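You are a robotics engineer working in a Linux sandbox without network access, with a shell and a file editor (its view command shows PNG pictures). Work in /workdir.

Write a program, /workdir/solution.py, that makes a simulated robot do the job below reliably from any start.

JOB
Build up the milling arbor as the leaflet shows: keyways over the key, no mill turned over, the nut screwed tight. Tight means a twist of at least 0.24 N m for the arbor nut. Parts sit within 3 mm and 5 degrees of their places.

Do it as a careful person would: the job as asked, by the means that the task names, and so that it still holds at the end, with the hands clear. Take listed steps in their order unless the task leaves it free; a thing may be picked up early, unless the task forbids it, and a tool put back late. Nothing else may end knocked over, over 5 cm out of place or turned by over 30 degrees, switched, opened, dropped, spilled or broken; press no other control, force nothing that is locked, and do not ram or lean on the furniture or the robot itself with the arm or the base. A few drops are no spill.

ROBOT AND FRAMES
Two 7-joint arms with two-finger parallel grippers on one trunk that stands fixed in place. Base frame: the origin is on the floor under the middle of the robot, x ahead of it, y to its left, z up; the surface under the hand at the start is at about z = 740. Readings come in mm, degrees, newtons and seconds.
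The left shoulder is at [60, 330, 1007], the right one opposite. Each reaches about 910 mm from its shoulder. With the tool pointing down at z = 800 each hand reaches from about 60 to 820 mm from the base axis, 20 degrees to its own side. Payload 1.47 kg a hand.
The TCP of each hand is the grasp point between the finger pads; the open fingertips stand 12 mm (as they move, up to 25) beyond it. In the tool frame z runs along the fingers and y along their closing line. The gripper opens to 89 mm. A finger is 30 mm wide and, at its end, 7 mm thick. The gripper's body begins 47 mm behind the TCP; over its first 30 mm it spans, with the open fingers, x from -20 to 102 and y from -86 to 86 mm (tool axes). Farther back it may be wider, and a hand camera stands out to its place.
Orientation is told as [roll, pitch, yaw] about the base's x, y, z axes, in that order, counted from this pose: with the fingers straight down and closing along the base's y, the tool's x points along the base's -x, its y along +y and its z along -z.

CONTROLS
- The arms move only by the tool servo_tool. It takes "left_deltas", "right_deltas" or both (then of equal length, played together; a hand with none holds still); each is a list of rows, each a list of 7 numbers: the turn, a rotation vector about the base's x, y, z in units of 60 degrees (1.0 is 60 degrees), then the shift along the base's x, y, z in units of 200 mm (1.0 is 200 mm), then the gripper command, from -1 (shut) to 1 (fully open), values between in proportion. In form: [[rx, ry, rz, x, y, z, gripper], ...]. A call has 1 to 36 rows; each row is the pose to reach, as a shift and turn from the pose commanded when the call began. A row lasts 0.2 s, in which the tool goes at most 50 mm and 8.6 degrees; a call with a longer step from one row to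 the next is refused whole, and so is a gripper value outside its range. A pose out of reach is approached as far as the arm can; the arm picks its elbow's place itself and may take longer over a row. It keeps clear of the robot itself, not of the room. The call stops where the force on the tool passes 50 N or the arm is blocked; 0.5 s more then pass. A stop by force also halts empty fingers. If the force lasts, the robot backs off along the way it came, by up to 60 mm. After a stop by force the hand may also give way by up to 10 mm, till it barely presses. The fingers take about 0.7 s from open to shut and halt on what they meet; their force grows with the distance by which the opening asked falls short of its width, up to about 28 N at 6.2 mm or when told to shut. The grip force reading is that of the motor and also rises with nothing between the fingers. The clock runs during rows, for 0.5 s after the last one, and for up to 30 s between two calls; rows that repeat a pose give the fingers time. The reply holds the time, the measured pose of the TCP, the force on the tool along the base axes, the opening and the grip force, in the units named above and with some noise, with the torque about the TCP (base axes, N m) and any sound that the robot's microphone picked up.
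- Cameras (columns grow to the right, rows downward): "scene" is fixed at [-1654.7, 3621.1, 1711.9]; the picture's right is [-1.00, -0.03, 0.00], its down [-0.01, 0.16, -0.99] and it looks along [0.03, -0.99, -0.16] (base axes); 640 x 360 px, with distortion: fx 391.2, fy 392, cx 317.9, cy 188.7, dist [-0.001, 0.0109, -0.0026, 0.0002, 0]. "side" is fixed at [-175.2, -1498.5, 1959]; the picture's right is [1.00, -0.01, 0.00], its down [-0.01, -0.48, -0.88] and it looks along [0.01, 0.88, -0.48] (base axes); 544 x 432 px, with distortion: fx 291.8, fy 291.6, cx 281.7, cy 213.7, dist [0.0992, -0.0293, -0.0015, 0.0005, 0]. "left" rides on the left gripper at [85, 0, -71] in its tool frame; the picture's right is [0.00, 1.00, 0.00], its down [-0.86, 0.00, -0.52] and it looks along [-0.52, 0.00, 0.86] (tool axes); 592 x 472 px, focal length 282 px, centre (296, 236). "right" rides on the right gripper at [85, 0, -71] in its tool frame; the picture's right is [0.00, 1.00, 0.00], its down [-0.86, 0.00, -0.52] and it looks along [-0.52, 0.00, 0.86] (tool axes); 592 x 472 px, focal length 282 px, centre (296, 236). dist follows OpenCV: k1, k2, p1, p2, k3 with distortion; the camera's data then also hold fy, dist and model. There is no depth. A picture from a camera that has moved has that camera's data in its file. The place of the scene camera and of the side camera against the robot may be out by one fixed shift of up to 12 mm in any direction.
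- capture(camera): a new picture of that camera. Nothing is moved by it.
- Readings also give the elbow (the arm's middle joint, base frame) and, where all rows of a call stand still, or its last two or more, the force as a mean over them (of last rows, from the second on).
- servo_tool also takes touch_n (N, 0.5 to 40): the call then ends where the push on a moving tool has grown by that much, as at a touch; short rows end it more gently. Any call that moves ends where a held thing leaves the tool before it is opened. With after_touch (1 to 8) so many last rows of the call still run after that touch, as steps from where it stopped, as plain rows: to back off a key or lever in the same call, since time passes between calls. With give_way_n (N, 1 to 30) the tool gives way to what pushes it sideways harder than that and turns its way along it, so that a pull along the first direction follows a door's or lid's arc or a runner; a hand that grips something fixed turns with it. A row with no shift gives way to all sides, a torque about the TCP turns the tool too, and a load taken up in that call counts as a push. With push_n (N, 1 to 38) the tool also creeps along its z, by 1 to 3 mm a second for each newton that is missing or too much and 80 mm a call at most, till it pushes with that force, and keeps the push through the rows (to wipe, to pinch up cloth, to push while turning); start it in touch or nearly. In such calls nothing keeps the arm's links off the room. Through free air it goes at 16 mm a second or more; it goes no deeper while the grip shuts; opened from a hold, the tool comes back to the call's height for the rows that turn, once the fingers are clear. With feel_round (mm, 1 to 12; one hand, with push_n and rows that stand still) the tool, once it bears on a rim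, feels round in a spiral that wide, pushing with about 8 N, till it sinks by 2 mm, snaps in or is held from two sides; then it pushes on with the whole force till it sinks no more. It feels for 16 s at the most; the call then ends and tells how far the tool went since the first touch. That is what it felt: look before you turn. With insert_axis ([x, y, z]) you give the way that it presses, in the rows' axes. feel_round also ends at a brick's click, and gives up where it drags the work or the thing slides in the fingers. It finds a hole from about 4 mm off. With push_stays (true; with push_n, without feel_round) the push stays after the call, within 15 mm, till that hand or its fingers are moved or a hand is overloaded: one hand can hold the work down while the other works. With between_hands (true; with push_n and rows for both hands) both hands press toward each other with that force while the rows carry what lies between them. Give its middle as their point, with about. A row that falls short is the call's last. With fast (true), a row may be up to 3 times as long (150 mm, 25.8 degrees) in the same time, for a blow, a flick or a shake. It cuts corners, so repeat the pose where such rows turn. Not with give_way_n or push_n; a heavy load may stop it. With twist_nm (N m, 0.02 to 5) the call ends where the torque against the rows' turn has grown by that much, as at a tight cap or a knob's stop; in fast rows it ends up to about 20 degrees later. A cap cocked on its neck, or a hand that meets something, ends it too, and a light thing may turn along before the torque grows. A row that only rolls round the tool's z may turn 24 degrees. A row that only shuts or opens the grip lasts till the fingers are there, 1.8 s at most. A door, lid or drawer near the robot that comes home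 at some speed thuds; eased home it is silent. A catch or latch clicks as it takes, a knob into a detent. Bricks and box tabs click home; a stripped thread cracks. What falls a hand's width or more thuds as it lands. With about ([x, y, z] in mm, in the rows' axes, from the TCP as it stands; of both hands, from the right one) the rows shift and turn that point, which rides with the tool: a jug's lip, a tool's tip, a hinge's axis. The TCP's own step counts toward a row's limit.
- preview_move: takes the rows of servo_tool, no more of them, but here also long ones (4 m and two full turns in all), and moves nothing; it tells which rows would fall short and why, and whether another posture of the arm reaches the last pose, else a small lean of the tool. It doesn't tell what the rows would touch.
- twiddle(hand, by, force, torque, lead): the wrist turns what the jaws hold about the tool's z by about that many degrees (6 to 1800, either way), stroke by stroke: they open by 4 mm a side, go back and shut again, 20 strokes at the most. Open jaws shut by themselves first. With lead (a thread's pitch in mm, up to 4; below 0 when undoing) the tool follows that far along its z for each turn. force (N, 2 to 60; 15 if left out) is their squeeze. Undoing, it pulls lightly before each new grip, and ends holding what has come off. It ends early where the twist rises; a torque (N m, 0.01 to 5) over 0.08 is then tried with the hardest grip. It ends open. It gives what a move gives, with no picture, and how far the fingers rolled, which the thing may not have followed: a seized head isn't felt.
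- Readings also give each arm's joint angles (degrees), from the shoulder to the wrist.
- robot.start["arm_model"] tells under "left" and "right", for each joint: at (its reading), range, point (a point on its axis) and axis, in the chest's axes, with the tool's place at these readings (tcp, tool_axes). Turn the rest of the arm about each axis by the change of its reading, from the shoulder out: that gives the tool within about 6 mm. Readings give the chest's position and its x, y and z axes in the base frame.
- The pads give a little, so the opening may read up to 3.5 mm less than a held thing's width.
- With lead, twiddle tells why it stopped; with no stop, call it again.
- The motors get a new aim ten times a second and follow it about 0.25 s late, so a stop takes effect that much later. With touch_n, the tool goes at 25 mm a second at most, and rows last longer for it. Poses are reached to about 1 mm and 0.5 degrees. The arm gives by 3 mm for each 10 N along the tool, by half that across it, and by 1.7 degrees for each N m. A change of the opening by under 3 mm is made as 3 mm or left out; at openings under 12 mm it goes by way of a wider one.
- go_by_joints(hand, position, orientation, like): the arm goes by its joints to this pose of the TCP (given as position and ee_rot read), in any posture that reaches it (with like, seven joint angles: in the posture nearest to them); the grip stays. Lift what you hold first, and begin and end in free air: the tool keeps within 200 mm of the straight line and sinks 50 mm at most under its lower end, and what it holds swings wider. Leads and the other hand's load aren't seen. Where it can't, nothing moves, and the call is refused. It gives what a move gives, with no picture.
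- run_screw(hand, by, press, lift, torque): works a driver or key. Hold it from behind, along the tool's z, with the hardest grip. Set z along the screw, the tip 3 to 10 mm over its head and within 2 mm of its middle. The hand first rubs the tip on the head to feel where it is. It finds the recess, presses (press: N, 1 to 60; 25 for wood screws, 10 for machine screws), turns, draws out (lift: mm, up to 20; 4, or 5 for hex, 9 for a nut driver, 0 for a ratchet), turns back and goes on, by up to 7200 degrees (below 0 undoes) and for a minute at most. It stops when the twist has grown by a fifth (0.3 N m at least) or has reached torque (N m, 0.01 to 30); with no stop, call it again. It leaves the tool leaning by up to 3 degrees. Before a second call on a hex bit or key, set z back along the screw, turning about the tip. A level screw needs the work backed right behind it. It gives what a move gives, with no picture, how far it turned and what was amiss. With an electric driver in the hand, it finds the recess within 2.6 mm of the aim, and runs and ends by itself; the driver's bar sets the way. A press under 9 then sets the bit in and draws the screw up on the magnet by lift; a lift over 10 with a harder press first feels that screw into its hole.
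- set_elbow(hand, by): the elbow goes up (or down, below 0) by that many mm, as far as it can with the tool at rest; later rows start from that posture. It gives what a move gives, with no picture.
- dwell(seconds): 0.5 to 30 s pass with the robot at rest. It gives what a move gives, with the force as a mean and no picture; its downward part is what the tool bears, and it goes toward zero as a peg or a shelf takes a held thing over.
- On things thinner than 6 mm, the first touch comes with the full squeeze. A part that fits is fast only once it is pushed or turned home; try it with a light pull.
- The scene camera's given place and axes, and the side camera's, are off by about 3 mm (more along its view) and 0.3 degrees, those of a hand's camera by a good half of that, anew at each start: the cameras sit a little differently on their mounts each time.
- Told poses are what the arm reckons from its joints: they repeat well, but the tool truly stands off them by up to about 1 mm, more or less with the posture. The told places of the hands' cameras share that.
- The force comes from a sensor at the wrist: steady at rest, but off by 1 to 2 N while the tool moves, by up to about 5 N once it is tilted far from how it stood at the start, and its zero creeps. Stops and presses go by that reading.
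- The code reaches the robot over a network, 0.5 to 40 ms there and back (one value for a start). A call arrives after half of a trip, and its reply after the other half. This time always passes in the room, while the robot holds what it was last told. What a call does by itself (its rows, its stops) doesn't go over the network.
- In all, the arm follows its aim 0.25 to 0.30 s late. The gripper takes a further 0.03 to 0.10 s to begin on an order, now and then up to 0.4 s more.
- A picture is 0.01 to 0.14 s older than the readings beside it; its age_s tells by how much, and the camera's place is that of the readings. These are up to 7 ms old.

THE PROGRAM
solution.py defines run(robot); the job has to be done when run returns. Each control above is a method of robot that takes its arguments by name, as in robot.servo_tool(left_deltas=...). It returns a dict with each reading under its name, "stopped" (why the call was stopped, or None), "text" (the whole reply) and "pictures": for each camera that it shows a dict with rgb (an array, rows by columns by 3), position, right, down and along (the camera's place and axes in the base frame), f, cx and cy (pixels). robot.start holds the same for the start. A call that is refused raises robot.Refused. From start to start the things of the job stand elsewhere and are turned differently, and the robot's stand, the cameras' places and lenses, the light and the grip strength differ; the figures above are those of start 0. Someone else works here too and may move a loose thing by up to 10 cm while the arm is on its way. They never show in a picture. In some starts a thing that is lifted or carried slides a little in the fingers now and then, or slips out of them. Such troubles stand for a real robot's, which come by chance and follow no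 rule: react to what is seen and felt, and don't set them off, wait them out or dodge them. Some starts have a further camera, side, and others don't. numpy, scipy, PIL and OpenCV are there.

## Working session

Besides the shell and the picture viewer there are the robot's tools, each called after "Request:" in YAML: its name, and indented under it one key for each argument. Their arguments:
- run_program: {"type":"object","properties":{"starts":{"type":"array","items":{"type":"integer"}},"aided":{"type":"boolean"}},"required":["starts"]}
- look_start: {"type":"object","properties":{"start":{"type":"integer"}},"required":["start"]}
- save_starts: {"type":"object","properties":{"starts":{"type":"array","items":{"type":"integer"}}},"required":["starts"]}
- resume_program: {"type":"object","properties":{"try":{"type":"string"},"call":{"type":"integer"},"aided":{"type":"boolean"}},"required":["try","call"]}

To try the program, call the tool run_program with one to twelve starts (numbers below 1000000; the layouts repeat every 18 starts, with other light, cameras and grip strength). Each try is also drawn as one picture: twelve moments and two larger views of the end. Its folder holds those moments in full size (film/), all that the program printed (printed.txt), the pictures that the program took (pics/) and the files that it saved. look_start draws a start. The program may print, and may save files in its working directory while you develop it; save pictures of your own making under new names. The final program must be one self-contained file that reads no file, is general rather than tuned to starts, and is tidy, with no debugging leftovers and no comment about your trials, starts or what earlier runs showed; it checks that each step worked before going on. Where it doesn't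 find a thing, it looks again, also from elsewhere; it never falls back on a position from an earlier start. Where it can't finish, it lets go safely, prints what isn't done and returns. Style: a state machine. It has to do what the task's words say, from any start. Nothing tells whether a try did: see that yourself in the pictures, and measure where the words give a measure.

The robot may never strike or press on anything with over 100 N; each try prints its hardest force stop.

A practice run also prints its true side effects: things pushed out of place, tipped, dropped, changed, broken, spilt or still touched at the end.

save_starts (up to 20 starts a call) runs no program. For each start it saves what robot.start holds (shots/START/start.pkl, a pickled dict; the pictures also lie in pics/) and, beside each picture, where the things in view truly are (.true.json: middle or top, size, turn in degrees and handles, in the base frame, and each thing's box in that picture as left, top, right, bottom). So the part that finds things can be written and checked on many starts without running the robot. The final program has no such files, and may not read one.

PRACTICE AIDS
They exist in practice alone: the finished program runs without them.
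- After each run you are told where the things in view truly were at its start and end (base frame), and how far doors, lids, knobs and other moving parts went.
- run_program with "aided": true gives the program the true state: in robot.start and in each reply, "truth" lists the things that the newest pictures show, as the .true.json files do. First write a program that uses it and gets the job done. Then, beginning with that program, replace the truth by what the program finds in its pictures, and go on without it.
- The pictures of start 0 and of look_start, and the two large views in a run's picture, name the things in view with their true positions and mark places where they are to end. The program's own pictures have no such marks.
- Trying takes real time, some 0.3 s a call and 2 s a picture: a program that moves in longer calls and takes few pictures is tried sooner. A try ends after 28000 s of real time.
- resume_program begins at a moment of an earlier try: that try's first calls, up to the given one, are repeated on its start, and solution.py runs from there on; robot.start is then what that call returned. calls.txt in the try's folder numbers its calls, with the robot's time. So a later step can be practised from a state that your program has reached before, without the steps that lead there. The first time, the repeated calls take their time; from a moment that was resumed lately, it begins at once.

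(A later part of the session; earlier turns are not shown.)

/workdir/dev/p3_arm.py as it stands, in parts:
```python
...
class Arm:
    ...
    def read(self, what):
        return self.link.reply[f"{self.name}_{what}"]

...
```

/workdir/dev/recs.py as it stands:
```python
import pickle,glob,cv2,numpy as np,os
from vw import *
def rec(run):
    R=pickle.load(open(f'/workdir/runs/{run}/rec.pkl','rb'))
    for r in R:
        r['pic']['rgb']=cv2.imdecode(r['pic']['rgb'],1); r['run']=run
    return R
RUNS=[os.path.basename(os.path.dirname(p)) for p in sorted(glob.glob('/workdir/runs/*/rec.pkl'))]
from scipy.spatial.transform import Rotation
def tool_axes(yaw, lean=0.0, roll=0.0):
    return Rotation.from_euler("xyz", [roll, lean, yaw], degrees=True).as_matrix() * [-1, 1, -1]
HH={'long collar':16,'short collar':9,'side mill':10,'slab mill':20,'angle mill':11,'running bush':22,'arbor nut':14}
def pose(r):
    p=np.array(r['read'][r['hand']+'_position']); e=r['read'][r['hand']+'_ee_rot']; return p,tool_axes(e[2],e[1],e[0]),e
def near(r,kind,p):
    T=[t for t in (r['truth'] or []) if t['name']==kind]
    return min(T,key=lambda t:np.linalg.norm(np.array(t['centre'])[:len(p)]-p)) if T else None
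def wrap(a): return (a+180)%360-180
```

```bash
cd /workdir/dev; cat p2a.py p2b.py p2c.py
```

```text
# ---------------------------------------------------------------- pictures

TO_TINT = np.array([[1 / 3, 1, 0.5], [1 / 3, -1, 0.5], [1 / 3, 0, -1]], np.float32)
CLEAR_ROWS = 262                # the fingers never show above this row of a picture


class Tint:
    """How much lighter, redder and yellower than the bench's wood things are, as logarithms."""

    def __init__(self, values):
        self.light, self.red, self.yellow = np.moveaxis(values, -1, 0)
        self.grey = (self.yellow < -0.1) & (self.yellow > -0.42)

    def coloured_like(self, kind):
        if kind is SHORT:
            return self.yellow < -0.38
        if kind is BUSH:
            return (self.red > 0.12) & (self.red > 0.35 * self.yellow)
        if kind in (SIDE, NUT):
            glare = (self.light > 0.5) & (self.red < 0.1)
            return (self.yellow > 0.2) & (self.red < 0.3 * self.yellow) | glare
        if kind is SLAB:
            return self.grey & (self.light > -0.5)
        black = (self.light < -1) & (self.yellow < 0.05)
        return self.grey & (self.light < (-0.05 if kind is LONG else -0.15)) | black


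class View:
    """A picture of a hand's camera, read at points of the base frame."""

    def __init__(self, picture, shift=0.0):
        self.origin = np.array(picture["position"], float) + shift
        self.axes = np.array([picture["right"], picture["down"], picture["along"]], float)
        self.focal = picture["f"]
        self.middle = np.array([picture["cx"], picture["cy"]]) - 0.5
        self.tone = cv2.GaussianBlur(np.log(np.asarray(picture["rgb"], np.float32) + 8), (0, 0), 0.6)
        tints = self.tone[:CLEAR_ROWS:4, ::4].reshape(-1, 3) @ TO_TINT
        self.wood = np.median(tints[tints[:, 2] > np.percentile(tints[:, 2], 85) - 0.16], 0)

    def pixels(self, points):
        local = (points - self.origin) @ self.axes.T
        return self.middle + self.focal * local[..., :2] / np.maximum(local[..., 2:], 1)

    def colours(self, points):
        """The logarithms of red, green and blue at these points."""
        pixels = self.pixels(points).astype(np.float32)
        flat = pixels.reshape(-1, 2)
        sheet = np.resize(flat, (len(flat) // 1000 + 1, 1000, 2))
        colours = cv2.remap(self.tone, sheet, None, cv2.INTER_LINEAR, borderMode=cv2.BORDER_REPLICATE)
        return colours.reshape(-1, 3)[:len(flat)].reshape(pixels.shape[:-1] + (3,))

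    def share_like(self, kind, points):
        """The share of the points, along the last axis, that have this kind's colour."""
        return Tint(self.colours(points) @ TO_TINT - self.wood).coloured_like(kind).mean(-1)

    def shows(self, points):
        """Which points lie in the part of the picture that the fingers never hide."""
        column, row = np.moveaxis(self.pixels(points), -1, 0)
        return (column > 1) & (column < self.tone.shape[1] - 2) & (row > 1) & (row < CLEAR_ROWS)

    def edge(self, points, normals):
        """How plainly each piece of an outline shows; the axis before the last runs along the piece."""
        reach = 0.9 * np.linalg.norm(points.reshape(-1, 3)[0] - self.origin) / self.focal
        step = self.colours(points + reach * normals) - self.colours(points - reach * normals)
        return np.sqrt(np.linalg.norm(step.mean(-2), axis=-1) + 0.03)


def circle(radius, pieces=24, start=0.0, sweep=360.0):
    """An outline about the origin: points and normals, three to a piece."""
    angles = start + sweep * (np.arange(3 * pieces) + 0.5).reshape(-1, 3) / (3 * pieces)
    return at(radius * heading(angles), 0), at(heading(angles), 0)


def line(start, end, pieces=1):
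    start, end = np.array(start, float), np.array(end, float)
    shares = (np.arange(3 * pieces) + 0.5).reshape(-1, 3, 1) / (3 * pieces)
    points = at(start + shares * (end - start), 0)
    return points, np.broadcast_to(at(heading(bearing(end - start) + 90), 0), points.shape)


def joined(*outlines):
    return tuple(np.concatenate(arrays) for arrays in zip(*outlines))


def turned(outline, angle):
    cos, sin = heading(angle)
    return tuple(array @ np.array([[cos, sin, 0], [-sin, cos, 0], [0, 0, 1]]) for array in outline)


def square_grid(reach, step):
    ticks = np.arange(-reach, reach + step / 2, step)
    return np.stack(np.meshgrid(ticks, ticks, indexing="ij"), -1)


def climb(score, start, steps):
    """The nearest peak of a score."""
    start = np.array(start, float)
    simplex = np.vstack([start, start + np.diag(steps)])
    options = {"initial_simplex": simplex, "xatol": 0.02, "fatol": 1e-4}
    return optimize.minimize(lambda x: -score(x), start, method="Nelder-Mead", options=options).x


# ---------------------------------------------------------------- a part from near

KEYWAY = joined(line((8.4, -2.4), (10.4, -2.4)), line((10.4, -2.4), (10.4, 2.4), 2), line((10.4, 2.4), (8.4, 2.4)))


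def rim(kind, hand=1):
    """The outer edge of the upper face, with the keyway along x; hand = -1 mirrors the teeth."""
    if not kind.teeth:
        return circle(kind.face)
    pitch = 360 / kind.teeth
    shares = np.array([-0.03, 0.0, 0.2, 0.55, 0.82])
    radii = kind.face * np.array([0.83, 1.0, 1.0, 0.925, 0.83])
    corners = radii[:, None] * heading(hand * (kind.first_tooth + pitch * shares))
    tooth = joined(*(line(a, b) for a, b in zip(corners, corners[1:])))
    return joined(*(turned(tooth, pitch * n) for n in range(kind.teeth)))


@dataclass
class Face:
    """The upper face of a part as a picture shows it."""
    xy: np.ndarray
    scale: float                # apparent size at the assumed height
    keyway: float
    plainness: float            # of its outline
    lead: float                 # of the keyway over the next best place for it


def find_face(view, kind, near, reach, keyway=None, scale=1.0):
    """Fit the upper face of a part that lies within `reach` of the point `near`."""
    bore = circle(kind.bore)
    round_edges = bore if kind.teeth else joined(bore, rim(kind))
    spots = near + at(square_grid(reach, 0.6), 0)
    coarse = view.edge(spots[:, :, None, None] + scale * round_edges[0], round_edges[1]).mean(-1)
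    peaks = coarse == ndimage.maximum_filter(coarse, 5)
    starts = spots[peaks][np.argsort(-coarse[peaks])[:3]]
    return max((settle_face(view, kind, start, keyway, scale) for start in starts), key=lambda face: face.plainness)


def settle_face(view, kind, start, keyway, scale):
    def seen(outline, x, y, size, angle=0.0):
        points, normals = turned(outline, angle)
        return view.edge([x, y, start[2]] + size * points, normals).mean()

    bore, outer = circle(kind.bore, 22, 18, 324), rim(kind)
    edges = circle(kind.bore) if kind.teeth else joined(circle(kind.bore), outer)
    x, y, size = climb(lambda v: seen(edges, *v) - 20 * (v[2] - scale) ** 2, [*start[:2], scale], [0.4, 0.4, 0.02])
    if kind is NUT:
        return Face(np.array([x, y]), size, 0.0, seen(edges, x, y, size), np.inf)
    angles = np.arange(0.0, 360, 3) if keyway is None else keyway + np.arange(-30.0, 31, 3)
    scores = np.array([seen(KEYWAY, x, y, size, angle) + bool(kind.teeth) * seen(outer, x, y, size, angle)
                       for angle in angles])
    angle = angles[scores.argmax()]
    lead = scores.max() - scores[np.abs(wrap(angles - angle)) > 20].max()

    def whole(v):
        return 0.4 * seen(bore, *v) + 0.4 * seen(outer, *v) + 0.2 * seen(KEYWAY, *v)

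    fit = climb(whole, [x, y, size, angle], [0.3, 0.3, 0.015, 2.0])
    return Face(fit[:2], fit[2], wrap(fit[3]), whole(fit), lead)


# ---------------------------------------------------------------- the bench from above

CELL = 1.5
GRID = np.stack(np.meshgrid(np.arange(260.0, 950, CELL), np.arange(-800.0, 800, CELL), indexing="ij"), -1)


class Chart(Tint):
    """A view laid flat on the bench, its tints taken against the wood around each cell."""

    def __init__(self, view):
        points = at(GRID, BENCH + 8)
        self.origin, self.seen = view.origin, view.shows(points)
        tint, wood = cv2.GaussianBlur(view.colours(points) @ TO_TINT, (0, 0), 0.7), view.wood
        for _ in range(2):
            self.wood = self.seen & np.all(np.abs(tint - wood) < [0.7, 0.08, 0.12], -1)
            plain = self.wood.astype(np.float32)
            weight = cv2.blur(plain, (61, 61))[..., None]
            wood = (cv2.blur(tint * plain[..., None], (61, 61)) + 0.01 * wood) / (weight + 0.01)
        super().__init__(tint - wood)

    def behind(self, xy, radius, top):
        """The cells that an upright cylinder on the bench covers."""
        ray = self.origin[:2] - GRID
        highest = (top - BENCH - 8) / (self.origin[2] - BENCH - 8)
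        share = np.clip(((xy - GRID) * ray).sum(-1) / ((ray * ray).sum(-1) + 1e-6), 0, highest)
        return np.linalg.norm(GRID + share[..., None] * ray - xy, axis=-1) < radius

    def beside(self, leaflet):
        """The cells that are seen and that the leaflet does not cover."""
        if leaflet is None:
            return self.seen
        run, rise = heading(LEAFLET_SLOPE)
        middle = at((leaflet.left + leaflet.right) / 2, BENCH + 8)
        normal = at(-rise * leaflet.back, run)
        ray = at(GRID, BENCH + 8) - self.origin
        share = (middle - self.origin) @ normal / np.minimum(ray @ normal, -1e-6)
        across = (self.origin + share[..., None] * ray - middle)[..., :2] @ heading(bearing(leaflet.back) + 90)
        return self.seen & ~(((GRID - middle[:2]) @ leaflet.back > -3) & (np.abs(across) < LEAFLET_WIDTH / 2 + 8))


def in_box(points, angle, half):
    return (np.abs(points @ heading(angle)) < half[0]) & (np.abs(points @ heading(angle + 90)) < half[1])


class Cover:
    """How much of each cell's surroundings is marked, over all the charts that show it."""

    def __init__(self, marks, seens):
        count = np.sum(seens, 0, dtype=np.float32)
        marked = np.sum(np.logical_and(marks, seens), 0, dtype=np.float32)
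        self.sheets = np.dstack([marked / np.maximum(count, 1), np.minimum(count, 1)])

    def under(self, stencil):
        stencil = (stencil / stencil.sum()).astype(np.float32)
        spread = cv2.filter2D(self.sheets, -1, stencil, borderType=cv2.BORDER_CONSTANT)
        return spread[..., 0] / np.maximum(spread[..., 1], 0.6)


def best_placing(scores_at, angles):
    """The highest score, with its place and angle."""
    def placing(angle):
        scores = scores_at(angle)
        return scores.max(), GRID.reshape(-1, 2)[scores.argmax()].copy(), angle

    rough = max(map(placing, angles), key=lambda found: found[0])
    step = angles[1] - angles[0]
    return max(map(placing, rough[2] + np.linspace(-0.5, 0.5, 7) * step), key=lambda found: found[0])


def find_leaflet(charts):
    seens = [chart.seen for chart in charts]
    paper = Cover([chart.grey & (chart.light > -0.1) for chart in charts], seens)
    wood = Cover([chart.wood for chart in charts], seens)
    cells, half = square_grid(LEAFLET_WIDTH / 2 + 12, CELL), (7, LEAFLET_WIDTH / 2)

    def scores_at(angle):
        offset = 7 * heading(angle)
        return paper.under(in_box(cells - offset, angle, half)) * wood.under(in_box(cells + offset, angle, half))

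    score, xy, angle = best_placing(scores_at, np.arange(-24.0, 25, 3))
    along = LEAFLET_WIDTH / 2 * heading(angle + 90)
    return Leaflet(xy - along, xy + along) if score > 0.3 else None


def find_plate(charts, leaflet):
    """The arbor, roughly, and with its key on either side of the plate."""
    seens = [chart.beside(leaflet) for chart in charts]
    grey, wood = Cover([chart.grey for chart in charts], seens), Cover([chart.wood for chart in charts], seens)
    cells = square_grid(90, CELL)

    def scores_at(angle):
        plate = in_box(cells, angle, PLATE_HALF)
        return grey.under(plate) * wood.under(in_box(cells, angle, PLATE_HALF + 12) & ~plate)

    score, xy, angle = best_placing(scores_at, np.arange(90.0, 270, 10))
    return Arbor(xy, angle) if score > 0.45 else None


def likeness(charts, arbor, leaflet, stack_top, kinds):
    """For each kind, how well each cell of the bench matches its colour and size."""
    seens = [chart.beside(leaflet) & ~chart.behind(arbor.xy, 29, stack_top) & ~chart.behind(arbor.xy, 12, TIP)
             for chart in charts]
    plate = in_box(GRID - arbor.xy, arbor.key, PLATE_HALF + 4)
    ground = Cover([chart.wood | plate for chart in charts], seens)
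    about = np.linalg.norm(GRID - arbor.xy, axis=-1) < KIT_SPREAD
    radii = np.linalg.norm(square_grid(36, CELL), axis=-1)
    scores = {}
    for kind in kinds:
        radius = kind.diameter / 2
        body, around = (radii > 8) & (radii < radius - 1), (radii > radius + 2) & (radii < radius + 7)
        colour = Cover([chart.coloured_like(kind) for chart in charts],
                       [seen & ~plate if kind in (LONG, SLAB, ANGLE) else seen for seen in seens])
        on_bench = ground.under((radii > radius + 5) & (radii < radius + 10)) > 0.35
        scores[kind] = (colour.under(body) - colour.under(around)) * (about & on_bench)
    return scores


def find_parts(charts, arbor, leaflet, stack_top, wanted):
    """The parts of the wanted kinds that lie on the bench."""
    scores = likeness(charts, arbor, leaflet, stack_top, set(wanted))
    best, spots = np.max(list(scores.values()), 0), []
    while best.max() > 0.25 and len(spots) < 2 * len(wanted):
        cell = np.unravel_index(best.argmax(), best.shape)
        distance = np.linalg.norm(GRID - GRID[cell], axis=-1)
        spots.append(distance < 7)
        best[distance < 11 + max(scores, key=lambda kind: scores[kind][cell]).diameter / 2] = 0
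    fits = np.array([[scores[kind][spot].max() for spot in spots] for kind in wanted])
    parts = []
    for row, column in zip(*optimize.linear_sum_assignment(np.where(fits > 0.25, fits, 0), maximize=True)):
        if fits[row, column] > 0.25:
            kind, spot = wanted[row], spots[column]
            parts.append(Part(kind, GRID[spot][scores[kind][spot].argmax()]))
    return parts
```

```bash
cd /workdir/dev; cat p2d.py p2e.py; cat ../solution.py | tail -60; ls ../runs | tail -20
```

```text
# ---------------------------------------------------------------- the arbor from near

def plate_outline():
    corners = PLATE_HALF * np.array([[1, 1], [-1, 1], [-1, -1], [1, -1], [1, 1]])
    return joined(*(line(0.9 * a + 0.1 * b, 0.1 * a + 0.9 * b, 6) for a, b in zip(corners, corners[1:])))


def square_up(view, arbor):
    """The arbor's place and turn from the edges of its plate."""
    outline = plate_outline()

    def seen(v):
        points, normals = turned(outline, v[2])
        return view.edge(at(v[:2], PLATE_TOP) + points, normals).mean()

    starts = [[*(arbor.xy + offset), arbor.key + turn]
              for offset in square_grid(9, 1.5).reshape(-1, 2) for turn in (-2, 0, 2)]
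    fit = climb(seen, max(starts, key=seen), [0.7, 0.7, 0.7])
    return Arbor(fit[:2], fit[2])


def tip_outline(view, xy):
    """The flat of the arbor's tip and, seen from aside, the flanks of thread and shaft."""
    points, normals = circle(5.8, 12)
    outlines = [(points + TIP * UP, normals)]
    toward = view.origin[:2] - xy
    if np.linalg.norm(toward) > 50:
        for radius, low, high, pieces in ((6.9, SHOULDER + 5, TIP - 1.5, 2), (7.95, KEY_TOP + 6, SHOULDER - 2, 4)):
            heights = np.linspace(low, high, 3 * pieces).reshape(-1, 3, 1) * UP
            for side in (-90, 90):
                normal = at(heading(bearing(toward) + side), 0)
                outlines.append((heights + radius * normal, np.broadcast_to(normal, heights.shape)))
    return joined(*outlines)


def gauge_tip(sights, near):
    """The arbor's axis, the camera's error in the tool's axes and the plainness of the fit.

    Each sight is a view with the tool's axes; they are taken from round about the tip and from above it.
    """
    outlines = [tip_outline(view, near) for view, _ in sights]
    places, errors = square_grid(7, 0.5).reshape(-1, 2), square_grid(9, 0.5).reshape(-1, 2)

    def rough(depth):
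        spots, total = at(near + square_grid(20, 0.5), depth), 0
        for (view, axes), (points, normals) in zip(sights, outlines):
            scores = view.edge(spots[:, :, None, None] + points, normals).mean(-1)
            cells = np.rint((places[:, None] - errors @ axes[:2, :2].T + 20) / 0.5).astype(int)
            total = total + scores[cells[..., 0], cells[..., 1]]
        place, error = np.unravel_index(total.argmax(), total.shape)
        return [*(near + places[place]), *errors[error], depth]

    def seen(v):
        return np.mean([view.edge(at(v[:2], 0) - axes @ v[2:] + points, normals).mean()
                        for (view, axes), (points, normals) in zip(sights, outlines)])

    fit = max((climb(seen, rough(depth), [0.3] * 5) for depth in (-7.5, -4.5, -1.5, 1.5, 4.5)), key=seen)
    return fit[:2], fit[2:], seen(fit)


def key_darkness(views, xy, angle):
    """How much darker than the shaft beside it the strip is where a key with this bearing would be."""
    view = max(views, key=lambda view: (view.origin[:2] - xy) @ heading(angle))
    heights = np.linspace(KEY_TOP - 60, KEY_TOP - 12, 25)

    def lightness(radius, turn):
        return view.colours(at(np.tile(xy + radius * heading(angle + turn), (len(heights), 1)), heights)).mean()

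    facing = wrap(bearing(view.origin[:2] - xy) - angle)
    turns = [facing + 25 * np.sign(facing)] if abs(facing) > 15 else [-40, 40]
    beside = np.mean([lightness(8, turn) for turn in turns])
    return beside - min(lightness(9.5, turn) for turn in (-8, 0, 8))



def threaded_edges(view, kind, arbor, top):
    """Rim and bore of a part on the arbor, turned to the key, without the pieces that the shaft hides."""
    outlines = []
    for outline in (rim(kind), circle(kind.bore, 22, 18, 324)):
        points, normals = turned(outline, arbor.key)
        middles = points[:, 1, :2]
        ray = view.origin[:2] - arbor.xy - middles
        share = np.clip(-(middles * ray).sum(1) / (ray * ray).sum(1), 0, max(TIP - top, 0) / (view.origin[2] - top))
        free = np.linalg.norm(middles + share[:, None] * ray, axis=1) > 8.1
        outlines.append((points[free], normals[free]))
    return outlines


def skin(kind, facing):
    """Points on the half of a part that faces this way, from the middle of its lower face."""
    ways = heading(facing + np.linspace(-110, 110, 12))
    outer = kind.face * (0.8 if kind.teeth else 0.92)
    rings = [(radius, kind.height) for radius in np.linspace(min(11, outer - 1), outer, 3)]
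    rings.append((0.43 * kind.diameter, 0.3 * kind.height))
    return np.concatenate([at(radius * ways, height) for radius, height in rings])


def gap_on_arbor(view, kind, arbor, seat):
    """How far above its seat a part of this kind is, seen from aside; None if it is not on the arbor."""
    facing = bearing(view.origin[:2] - arbor.xy)
    outer, _ = threaded_edges(view, kind, arbor, seat + kind.height)
    middles = at(arbor.xy + np.arange(-1.5, 1.6, 0.5)[:, None] * heading(facing + 90), 0)[:, None, None]

    def seen(gap):
        turns = np.arange(-4, 4.1, 2) if gap < 6 else np.arange(0, 360 / kind.teeth, 2) if kind.teeth else [0]
        outline = max(view.edge(middles + (seat + gap + kind.height) * UP + points, normals).mean(-1).max()
                      for points, normals in (turned(outer, turn) for turn in turns))
        return outline * (0.25 + view.share_like(kind, at(arbor.xy, seat + gap) + skin(kind, facing)))

    gaps = np.arange(-4, TIP - seat + 1, 0.75)
    scores = np.array([seen(gap) for gap in gaps])
    gap = gaps[scores.argmax()]
    return gap if scores.max() > (0.55 if gap < 4 else 0.68) else None


def keyway_on_arbor(view, kind, arbor, top):
    """The bearing of the topmost part's keyway, seen steeply from the key's side."""
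    def seen(outline, x, y, size):
        return view.edge([x, y, top] + size * outline[0], outline[1]).mean()

    edges = joined(*threaded_edges(view, kind, arbor, top))
    place = climb(lambda v: seen(edges, *v) - 20 * (v[2] - 1) ** 2, [*arbor.xy, 1.0], [0.3, 0.3, 0.015])
    angles = arbor.key + np.arange(-40, 40.1, 0.25)
    scores = ndimage.gaussian_filter1d([seen(turned(KEYWAY, angle), *place) for angle in angles], 4)
    return angles[scores.argmax()]
import numpy as np
def run(robot):
    H='left' if robot.start['left_position'][2]<1000 else 'right'
    def truth():
        T=robot.capture(camera=H)['truth']
        return [(t['name'][:5],t['yaw']) for t in sorted(T,key=lambda t:t['centre'][2]) if t['centre'][2]>885 and t['name']!='leaflet']
    t=[robot.start['time_s']]
    def tw(force=60,**k):
        r=robot.twiddle(hand=H,force=force,lead=1.5,**k); print(k,'%.0fs'%(r['time_s']-t[0]),r['fingers rolled'],r['strokes'],r['stopped'],r[H+'_position'],truth()); t[0]=r['time_s']; return r
    print(truth())
    tw(by=70,torque=0.34)
    tw(by=12,torque=0.31)
    tw(by=12,torque=0.31)
    tw(by=12,torque=0.28)
012_start35
012_start36
012_start37
012_start38
012_start39
012_start40
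012_start41
012_start42
012_start43
013_start40
014_start37
015_start32
016_start40
016_start41
016_start44
016_start45
016_start46
016_start47
017_start46
018_start46
```

```bash
cd /workdir/runs; cat 017_start46/printed.txt; echo; cat 018_start46/printed.txt; echo; for r in 016_start4*; do echo $r; grep twidd $r/log.txt | tail -3 | cut -c1-420; done
```

```text
[('short', -90.0, 0), ('runni', -89.0, 0), ('long ', -90.0, 0), ('arbor', 45.0, 0)]
(0, 0, 0) 0 -1 {} [590.8, 101.3, 958.9] 157.0 [2.2, 1.4, -0.3] [-0.1, 0.26, 0.01] 32.0 27.9 
(0, 0, 0) -60 -1 {'twist_nm': 0.2} [590.8, 101.4, 958.7] 122.0 [1.9, 1.0, -0.4] [-0.19, 0.33, -0.07] 32.0 28.2 stopped in row 13 (left hand): the torque grew by the amount asked; th
[('short', -92.0, 0), ('runni', -92.0, 0), ('long ', -93.0, 0), ('arbor', 10.0, 0)]
(0, 0, 0) 0 0.1 {} [590.8, 101.3, 958.7] 122.1 [2.0, 0.8, -0.5] [-0.13, 0.28, 0.0] 48.9 0.1 
(0, 0, 0) 0 -1 {} [590.8, 101.4, 958.8] 122.1 [1.8, 0.8, -0.4] [-0.09, 0.25, 0.01] 32.0 28.0 
(0, 0, 0) -60 -1 {'twist_nm': 0.25} [590.8, 101.4, 958.7] 116.4 [3.2, 0.6, -0.5] [-0.12, 0.31, -0.14] 32.0 27.9 stopped in row 3 (left hand): the torque grew by the amount asked; the
[('short', -92.0, 0), ('runni', -92.0, 0), ('long ', -93.0, 0), ('arbor', 4.0, 0)]
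(0, 0, 0) 0 0.1 {} [590.8, 101.4, 958.7] 116.4 [2.0, 0.7, -0.4] [-0.11, 0.28, 0.0] 48.9 0.1 
(0, 0, 0) 0 -1 {} [590.8, 101.4, 958.8] 116.5 [3.2, 0.5, -0.4] [-0.21, 0.52, 0.03] 32.0 28.0 
(0, 0, 0) -60 -1 {'twist_nm': 0.3} [590.8, 101.8, 958.8] 98.9 [3.1, 0.6, -0.6] [-0.12, 0.54, -0.05] 31.7 28.6 stopped in row 7 (left hand): the torque grew by the amount asked; the
[('short', -94.0, 0), ('runni', -94.0, 0), ('long ', -95.0, 0), ('arbor', -1.0, 0)]
(0, 0, 0) 0 0.1 {} [590.8, 101.8, 958.8] 99.5 [2.0, 0.6, -0.5] [-0.11, 0.29, 0.0] 48.4 0.1 
(0, 0, 0) 0 -1 {} [590.8, 101.8, 958.9] 99.5 [2.9, 0.6, -0.4] [-0.16, 0.57, 0.0] 31.7 27.5 
(0, 0, 0) -60 -1 {'twist_nm': 0.35} [590.7, 102.3, 958.7] 83.8 [2.6, 0.7, -0.4] [-0.04, 0.45, -0.1] 31.7 28.0 stopped in row 6 (left hand): the torque grew by the amount asked; the
[('short', -94.0, 0), ('runni', -95.0, 0), ('long ', -96.0, 0), ('arbor', -2.0, 0)]
(0, 0, 0) 0 0.1 {} [590.7, 102.3, 958.7] 84.3 [2.3, 0.8, -0.7] [-0.13, 0.33, 0.0] 48.4 0.0 
(0, 0, 0) 0 -1 {} [590.7, 102.3, 958.7] 84.3 [3.7, 0.1, -0.6] [-0.17, 0.31, -0.02] 31.7 27.6 

[('runni', -89.0), ('long ', -90.0), ('arbor', 45.0)]
{'by': 70, 'torque': 0.34} 8s 70.0 2 None [590.7, 101.4, 958.7] [('runni', -93.0), ('long ', -93.0), ('arbor', -2.0)]
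{'by': 12, 'torque': 0.31} 13s 0.0 2 the twist at the wrist rose to the torque asked for [590.9, 101.6, 958.9] [('runni', -93.0), ('long ', -94.0), ('arbor', -3.0)]
{'by': 12, 'torque': 0.31} 14s 12.0 2 None [591.0, 101.8, 958.8] [('runni', -94.0), ('long ', -95.0), ('arbor', -5.0)]
{'by': 12, 'torque': 0.28} 13s 0.0 2 the twist at the wrist rose to the torque asked for [591.2, 101.9, 958.7] [('runni', -94.0), ('long ', -95.0), ('arbor', -5.0)]

016_start40
380 828.0 twidd r {'by': 720, 'force': 15, 'torque': 0.06, 'lead': 1.5} [589.5, -249.4, 959.0] [0.5, 0.5, -171.6] F [-0.4, 0.2, -0.1] w 47.5 q [5, 12, 3, 102, -1, 64, 1] ['fingers rolled: 720.0', 'strokes: 6']
382 841.3 twidd r {'by': 720, 'force': 15, 'torque': 0.06, 'lead': 1.5} [590.5, -249.6, 958.9] [-0.1, 0.2, 179.0] F [-0.3, 0.3, 0.0] w 47.5 q [5, 13, 2, 102, 0, 64, 10] ['fingers rolled: 2.0', 'strokes: 2', 'stopped: the twist at the wrist rose to the torque asked for']
384 857.8 twidd r {'by': 120, 'force': 15, 'torque': 0.32, 'lead': 1.5} [589.6, -249.6, 959.0] [0.0, 0.1, 176.7] F [0.0, 0.4, 0.0] w 47.5 q [6, 12, 2, 102, 0, 64, 12] ['fingers rolled: 47.0', 'strokes: 2', 'stopped: the twist at the wrist rose to the torque asked for']
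016_start41
450 929.8 twidd l {'by': 720, 'force': 15, 'torque': 0.06, 'lead': 1.5} [640.5, -0.5, 961.7] [-0.9, -0.5, 149.7] F [-0.9, 0.4, -0.7] w 48.0 q [27, 45, 4, 52, -4, 83, 1] ['fingers rolled: 720.0', 'strokes: 6']
452 942.8 twidd l {'by': 720, 'force': 15, 'torque': 0.06, 'lead': 1.5} [639.6, 0.5, 961.7] [0.1, 0.0, 129.1] F [-0.3, -0.4, -1.0] w 47.7 q [25, 44, 8, 54, -5, 81, -18] ['fingers rolled: 11.0', 'strokes: 2', 'stopped: the twist at the wrist rose to the torque asked for']
454 958.2 twidd l {'by': 120, 'force': 15, 'torque': 0.32, 'lead': 1.5} [640.5, 0.1, 961.5] [0.1, 0.0, 132.8] F [-0.4, 0.1, -1.2] w 48.0 q [25, 44, 7, 54, -5, 81, -15] ['fingers rolled: 31.0', 'strokes: 2', 'stopped: the twist at the wrist rose to the torque asked for']
016_start44
409 865.6 twidd l {'by': 720, 'force': 15, 'torque': 0.06, 'lead': 1.5} [589.9, 49.8, 961.5] [-0.4, -0.1, 151.9] F [-0.8, -0.1, -0.4] w 47.9 q [20, 26, 10, 83, -5, 71, 2] ['fingers rolled: 720.0', 'strokes: 6']
411 879.0 twidd l {'by': 720, 'force': 15, 'torque': 0.06, 'lead': 1.5} [589.9, 50.0, 961.3] [0.1, 0.2, 140.1] F [-1.0, 0.2, -0.4] w 47.9 q [18, 26, 12, 83, -5, 70, -8] ['fingers rolled: 1.0', 'strokes: 2', 'stopped: the twist at the wrist rose to the torque asked for']
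413 894.3 twidd l {'by': 120, 'force': 15, 'torque': 0.32, 'lead': 1.5} [590.0, 49.8, 961.0] [0.0, -0.2, 134.4] F [-1.1, 0.1, -0.4] w 47.9 q [18, 26, 12, 83, -6, 71, -14] ['fingers rolled: 31.0', 'strokes: 2', 'stopped: the twist at the wrist rose to the torque asked for']
016_start45
368 832.3 twidd l {'by': 720, 'force': 15, 'torque': 0.06, 'lead': 1.5} [589.7, 49.5, 960.4] [-0.9, -0.3, 153.1] F [0.6, -0.6, 0.1] w 47.7 q [20, 26, 9, 83, -5, 71, 4] ['fingers rolled: 720.0', 'strokes: 6']
370 846.0 twidd l {'by': 720, 'force': 15, 'torque': 0.06, 'lead': 1.5} [589.7, 49.5, 960.6] [-0.2, -0.1, 136.2] F [0.3, -0.5, 0.0] w 46.8 q [18, 26, 12, 83, -6, 71, -12] ['fingers rolled: 1.0', 'strokes: 2', 'stopped: the twist at the wrist rose to the torque asked for']
372 861.5 twidd l {'by': 120, 'force': 15, 'torque': 0.32, 'lead': 1.5} [589.7, 49.6, 960.1] [-0.1, 0.0, 134.1] F [0.2, -0.2, 0.0] w 47.7 q [18, 26, 12, 83, -6, 70, -14] ['fingers rolled: 30.0', 'strokes: 2', 'stopped: the twist at the wrist rose to the torque asked for']
016_start46
490 1041.6 twidd l {'by': 120, 'force': 15, 'torque': 0.26, 'lead': 1.5} [591.3, 102.5, 957.7] [-0.2, 0.0, 36.8] F [2.0, 1.2, -0.8] w 47.6 q [1, 23, 26, 90, -11, 68, -113] ['fingers rolled: 120.0', 'strokes: 2']
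499 1074.0 twidd l {'by': 540, 'force': 15, 'torque': 0.06, 'lead': 1.5} [590.8, 101.4, 962.0] [-0.3, 0.1, 156.6] F [2.2, 0.6, -0.7] w 48.1 q [15, 21, 9, 90, -4, 68, 2] ['fingers rolled: 0.0', 'strokes: 2', 'stopped: the twist at the wrist rose to the torque asked for']
501 1087.6 twidd l {'by': 120, 'force': 15, 'torque': 0.32, 'lead': 1.5} [591.0, 101.3, 962.0] [-0.2, 0.2, 152.3] F [2.4, 0.8, -0.6] w 48.1 q [14, 21, 10, 90, -4, 68, -1] ['fingers rolled: 1.0', 'strokes: 2', 'stopped: the twist at the wrist rose to the torque asked for']
016_start47
526 1083.3 twidd l {'by': 720, 'force': 15, 'torque': 0.06, 'lead': 1.5} [640.6, 98.9, 959.1] [-0.5, -0.2, 158.2] F [1.1, -0.3, -0.3] w 47.6 q [17, 32, 6, 74, -4, 73, 2] ['fingers rolled: 720.0', 'strokes: 6']
528 1097.0 twidd l {'by': 720, 'force': 15, 'torque': 0.06, 'lead': 1.5} [639.7, 99.3, 959.3] [-0.1, -0.1, 140.5] F [1.1, -0.3, -0.2] w 47.6 q [15, 31, 9, 75, -5, 73, -14] ['fingers rolled: 1.0', 'strokes: 2', 'stopped: the twist at the wrist rose to the torque asked for']
530 1113.2 twidd l {'by': 120, 'force': 15, 'torque': 0.32, 'lead': 1.5} [639.4, 99.5, 959.4] [0.1, -0.1, 153.4] F [1.0, -0.4, -0.3] w 47.6 q [16, 31, 7, 75, -4, 73, -2] ['fingers rolled: 47.0', 'strokes: 2', 'stopped: the twist at the wrist rose to the torque asked for']
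```

```bash
cd /workdir/dev; cat st1.py; python st1.py 012 016 | tail -40
```

```text
import re,glob,sys,numpy as np
from recs import tool_axes
rows=[]
for f in sorted(sum([glob.glob(f'/workdir/runs/{p}*/log.txt') for p in sys.argv[1:]],[])):
    L=open(f).read().split('\n'); ax={}
    def pose(l):
        m=re.match(r'\d+ [\d.]+ servo (.) (\{.*?\})? ?\[(.*?)\] \[(.*?)\] F \[(.*?)\]',l)
        return m and (m[1],*[np.array(eval(m[i])) for i in (3,4,5)])
    for i,l in enumerate(L):
        if l.startswith('= gauge_tip'):
            ax[pose(L[i-1])[0]]=np.array([float(v) for v in re.search(r'\[(.*?)\]',l)[1].split()])
        if l.startswith('STATE thread') and 'touch_n\': 4' in L[i-1]:
            h,p,e,F=pose(L[i-1]); c=np.array(eval(re.search(r'array\((.*?)\)',l)[1])); A=tool_axes(e[2],e[1],e[0])
            b0=float(re.search(r'bottom ([\d.]+)',l)[1]); err=(p+A@c)[:2]-ax[h]
            T=[];j=i+1
            while not L[j].startswith(('STATE','MISHAP')):
                q=pose(L[j])
                if q and 'touch_n' in L[j]: T.append((round(b0+q[1][2]-p[2],1),q[3],q[1]))
                j+=1
            caught=[t[0] for t in T if t[0]>924]
            rows.append((f.split('/')[3],l.split()[2],h,(np.append(err,0)@A)[:2].round(1),caught,[t[0] for t in T if 884<t[0]<893 and int(l.split()[2])<8],(T[0][1]@A)[:2].round(1),'FAIL' if L[j].startswith('MISHAP') else ''))
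print(len(rows),'caught',sum(bool(r[4]) for r in rows),'key',sum(bool(r[5]) for r in rows))
for r in rows:
    if r[4] or r[5]: print(r[0][4:],*r[1:4],[float(v) for v in r[4][:4]],[float(v) for v in r[5][:3]],*r[6:])
E=np.array([r[3] for r in rows if not r[4]]); print('free',E.mean(0),E.std(0)); E=np.array([r[3] for r in rows if r[4]]); print('caught',E.mean(0),E.std(0))
start35 10 r [0.1 0.2] [930.2] [] [0.3 0.7] 
start36 0 r [ 0.2 -0.3] [] [886.2, 886.7, 884.1] [-0.8  0.3] FAIL
start37 1 l [ 0.6 -0.5] [931.5] [] [-0.4  1.2] 
start37 2 l [ 0.1 -0.5] [930.9, 927.3, 927.2, 927.2] [] [0.2 0.2] FAIL
start37 5 l [ 0.1 -0.2] [930.8] [] [-0.1 -0. ] 
start37 10 l [0.1 0.3] [930.8, 930.6, 930.8] [] [ 0.  -0.4] 
start38 3 l [-0.8  0.6] [931.9, 930.9] [] [-0.4 -0.7] 
start38 5 r [0.4 0.5] [929.5] [] [-1.2  0.3] 
start39 4 l [-0.5  0.6] [931.3, 928.9] [] [-0.1  0. ] 
start40 0 r [-0.3 -0.4] [931.1] [] [-0.7  1. ] 
start40 1 r [0.  1.1] [930.9] [] [-0.4 -1.2] 
start40 4 r [-0.2  0.5] [930.1] [] [-0.1  0.4] 
start40 5 r [ 0.1 -0.8] [931.8] [] [-1.   0.9] 
start40 6 r [ 0.6 -0.1] [930.2] [] [-1.4  2.8] 
start40 7 r [ 0.1 -0.4] [931.0, 930.1] [] [-0.7  0.2] 
start40 8 r [0.1 0.3] [931.1, 931.2] [] [ 0.6 -0.3] 
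start40 9 r [-0.1 -0.2] [930.9, 930.7] [] [-1.   0.2] 
start43 2 l [ 0.  -0.3] [930.9] [] [0.3 0.5] 
start43 6 l [0.6 0.3] [931.1] [] [-0.6 -1.1] 
start40 0 r [ 0.2 -0.7] [931.8, 930.9, 931.0, 930.9] [] [-0.5  0.6] 
start40 1 r [0.6 0.3] [930.6] [] [-0.6 -0.6] 
start40 3 r [-0.4  0.7] [930.6] [] [-0.  -0.1] 
start40 5 r [-0.1 -0.7] [930.6, 924.4] [] [-0.2 -0. ] 
start40 7 r [-0.2 -0.3] [931.0, 930.8] [] [-1.5  0.5] 
start40 8 r [0.8 0.9] [930.7] [] [ 0.5 -0.5] 
start44 4 l [-0.6 -0.8] [931.5] [] [0.5 0.3] 
start44 9 l [-0.   0.2] [924.6] [] [3.  1.1] 
start45 0 l [0.3 0.6] [924.1] [] [-2.7 -1.3] 
start45 7 l [-0.4  0.2] [931.1] [] [-0.3 -0.1] 
start46 0 l [-0.1 -0.4] [931.2] [] [-0.1  0.4] 
start46 3 l [0.7 0.2] [930.3] [] [-0.5 -0.7] 
start46 6 l [ 0.2 -0.1] [931.4, 930.5, 926.1, 925.1] [] [ 0.2 -0.6] 
start46 10 l [-0.4  0.6] [931.3] [] [ 1.5 -0.7] 
start47 0 l [-0.3  0.1] [] [884.3, 884.6, 884.1] [-0.1 -0.2] FAIL
start47 4 l [-0.6  0.3] [931.0, 930.7, 931.3, 930.1] [884.3, 885.3, 885.3] [-0.6 -1.3] FAIL
start47 5 l [0.2 0.9] [924.6] [] [-0.9 -1.5] 
start47 6 l [ 0.3 -0.3] [930.4] [] [ 0.9 -0.9] 
start47 10 l [0.1 0.1] [931.7, 931.2] [] [-0.   0.4] 
free [ 0.00680272 -0.01904762] [0.33637925 0.37910265]
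caught [0.04888889 0.08888889] [0.37925203 0.47432864]
```

```bash
cd /workdir/dev; cat > st3.py <<'E'
import re,glob,sys,numpy as np
for f in sorted(sum([glob.glob(f'/workdir/runs/{p}*/log.txt') for p in sys.argv[1:]],[])):
    L=open(f).read().split('\n'); ax=None
    for i,l in enumerate(L):
        if l.startswith('= gauge_tip'): ax=np.array([float(v) for v in re.search(r'\[(.*?)\]',l)[1].split()])
        if l.startswith('MISHAP') and ('lost' in l or 'shifted' in l):
            p=np.array([float(v) for v in re.search(r'\[(.*?)\]',l)[1].split()])
            j=i
            while not (L[j].startswith('= find_face') and ('grasp' in L[j])): j-=1
            g=np.array([float(v) for v in re.search(r'\[(.*?)\]',L[j])[1].split()])
            print(f.split('/')[3],l[7:40],'calls',sum(x[0].isdigit() for x in L[j:i] if x),'from grasp %.0f'%np.linalg.norm(p[:2]-g),'to arbor %.0f'%np.linalg.norm(p[:2]-ax),'z %.0f'%p[2], 'shifted' in l)
E
python st3.py 010 011 012 016
```

```text
011_start30 carry slab mill the left hand los calls 3 from grasp 14 to arbor 139 z 963 False
011_start30 carry long collar the left hand l calls 2 from grasp 148 to arbor 109 z 805 False
011_start30 carry running bush the left hand  calls 2 from grasp 23 to arbor 196 z 804 False
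012_start36 carry long collar the right hand  calls 3 from grasp 36 to arbor 140 z 985 False
012_start36 grasp long collar the left hand l calls 1 from grasp 1 to arbor 139 z 804 False
012_start37 carry short collar the left hand  calls 2 from grasp 82 to arbor 297 z 804 False
012_start37 carry angle mill the left hand lo calls 2 from grasp 1 to arbor 141 z 972 False
012_start42 carry angle mill the left hand lo calls 3 from grasp 86 to arbor 165 z 801 False
016_start41 grasp side mill the right hand lo calls 1 from grasp 1 to arbor 198 z 801 False
016_start41 carry long collar the left hand l calls 2 from grasp 105 to arbor 140 z 805 False
016_start44 carry side mill the right hand lo calls 2 from grasp 58 to arbor 248 z 802 False
016_start46 carry short collar the left hand  calls 2 from grasp 41 to arbor 191 z 804 False
016_start46 grasp long collar the left hand l calls 1 from grasp 0 to arbor 386 z 805 False
016_start46 carry arbor nut the left hand los calls 2 from grasp 10 to arbor 121 z 804 False
016_start47 ferry slab mill the right hand lo calls 26 from grasp 249 to arbor 382 z 800 False
016_start47 carry arbor nut the left hand los calls 4 from grasp 226 to arbor 48 z 983 False
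```

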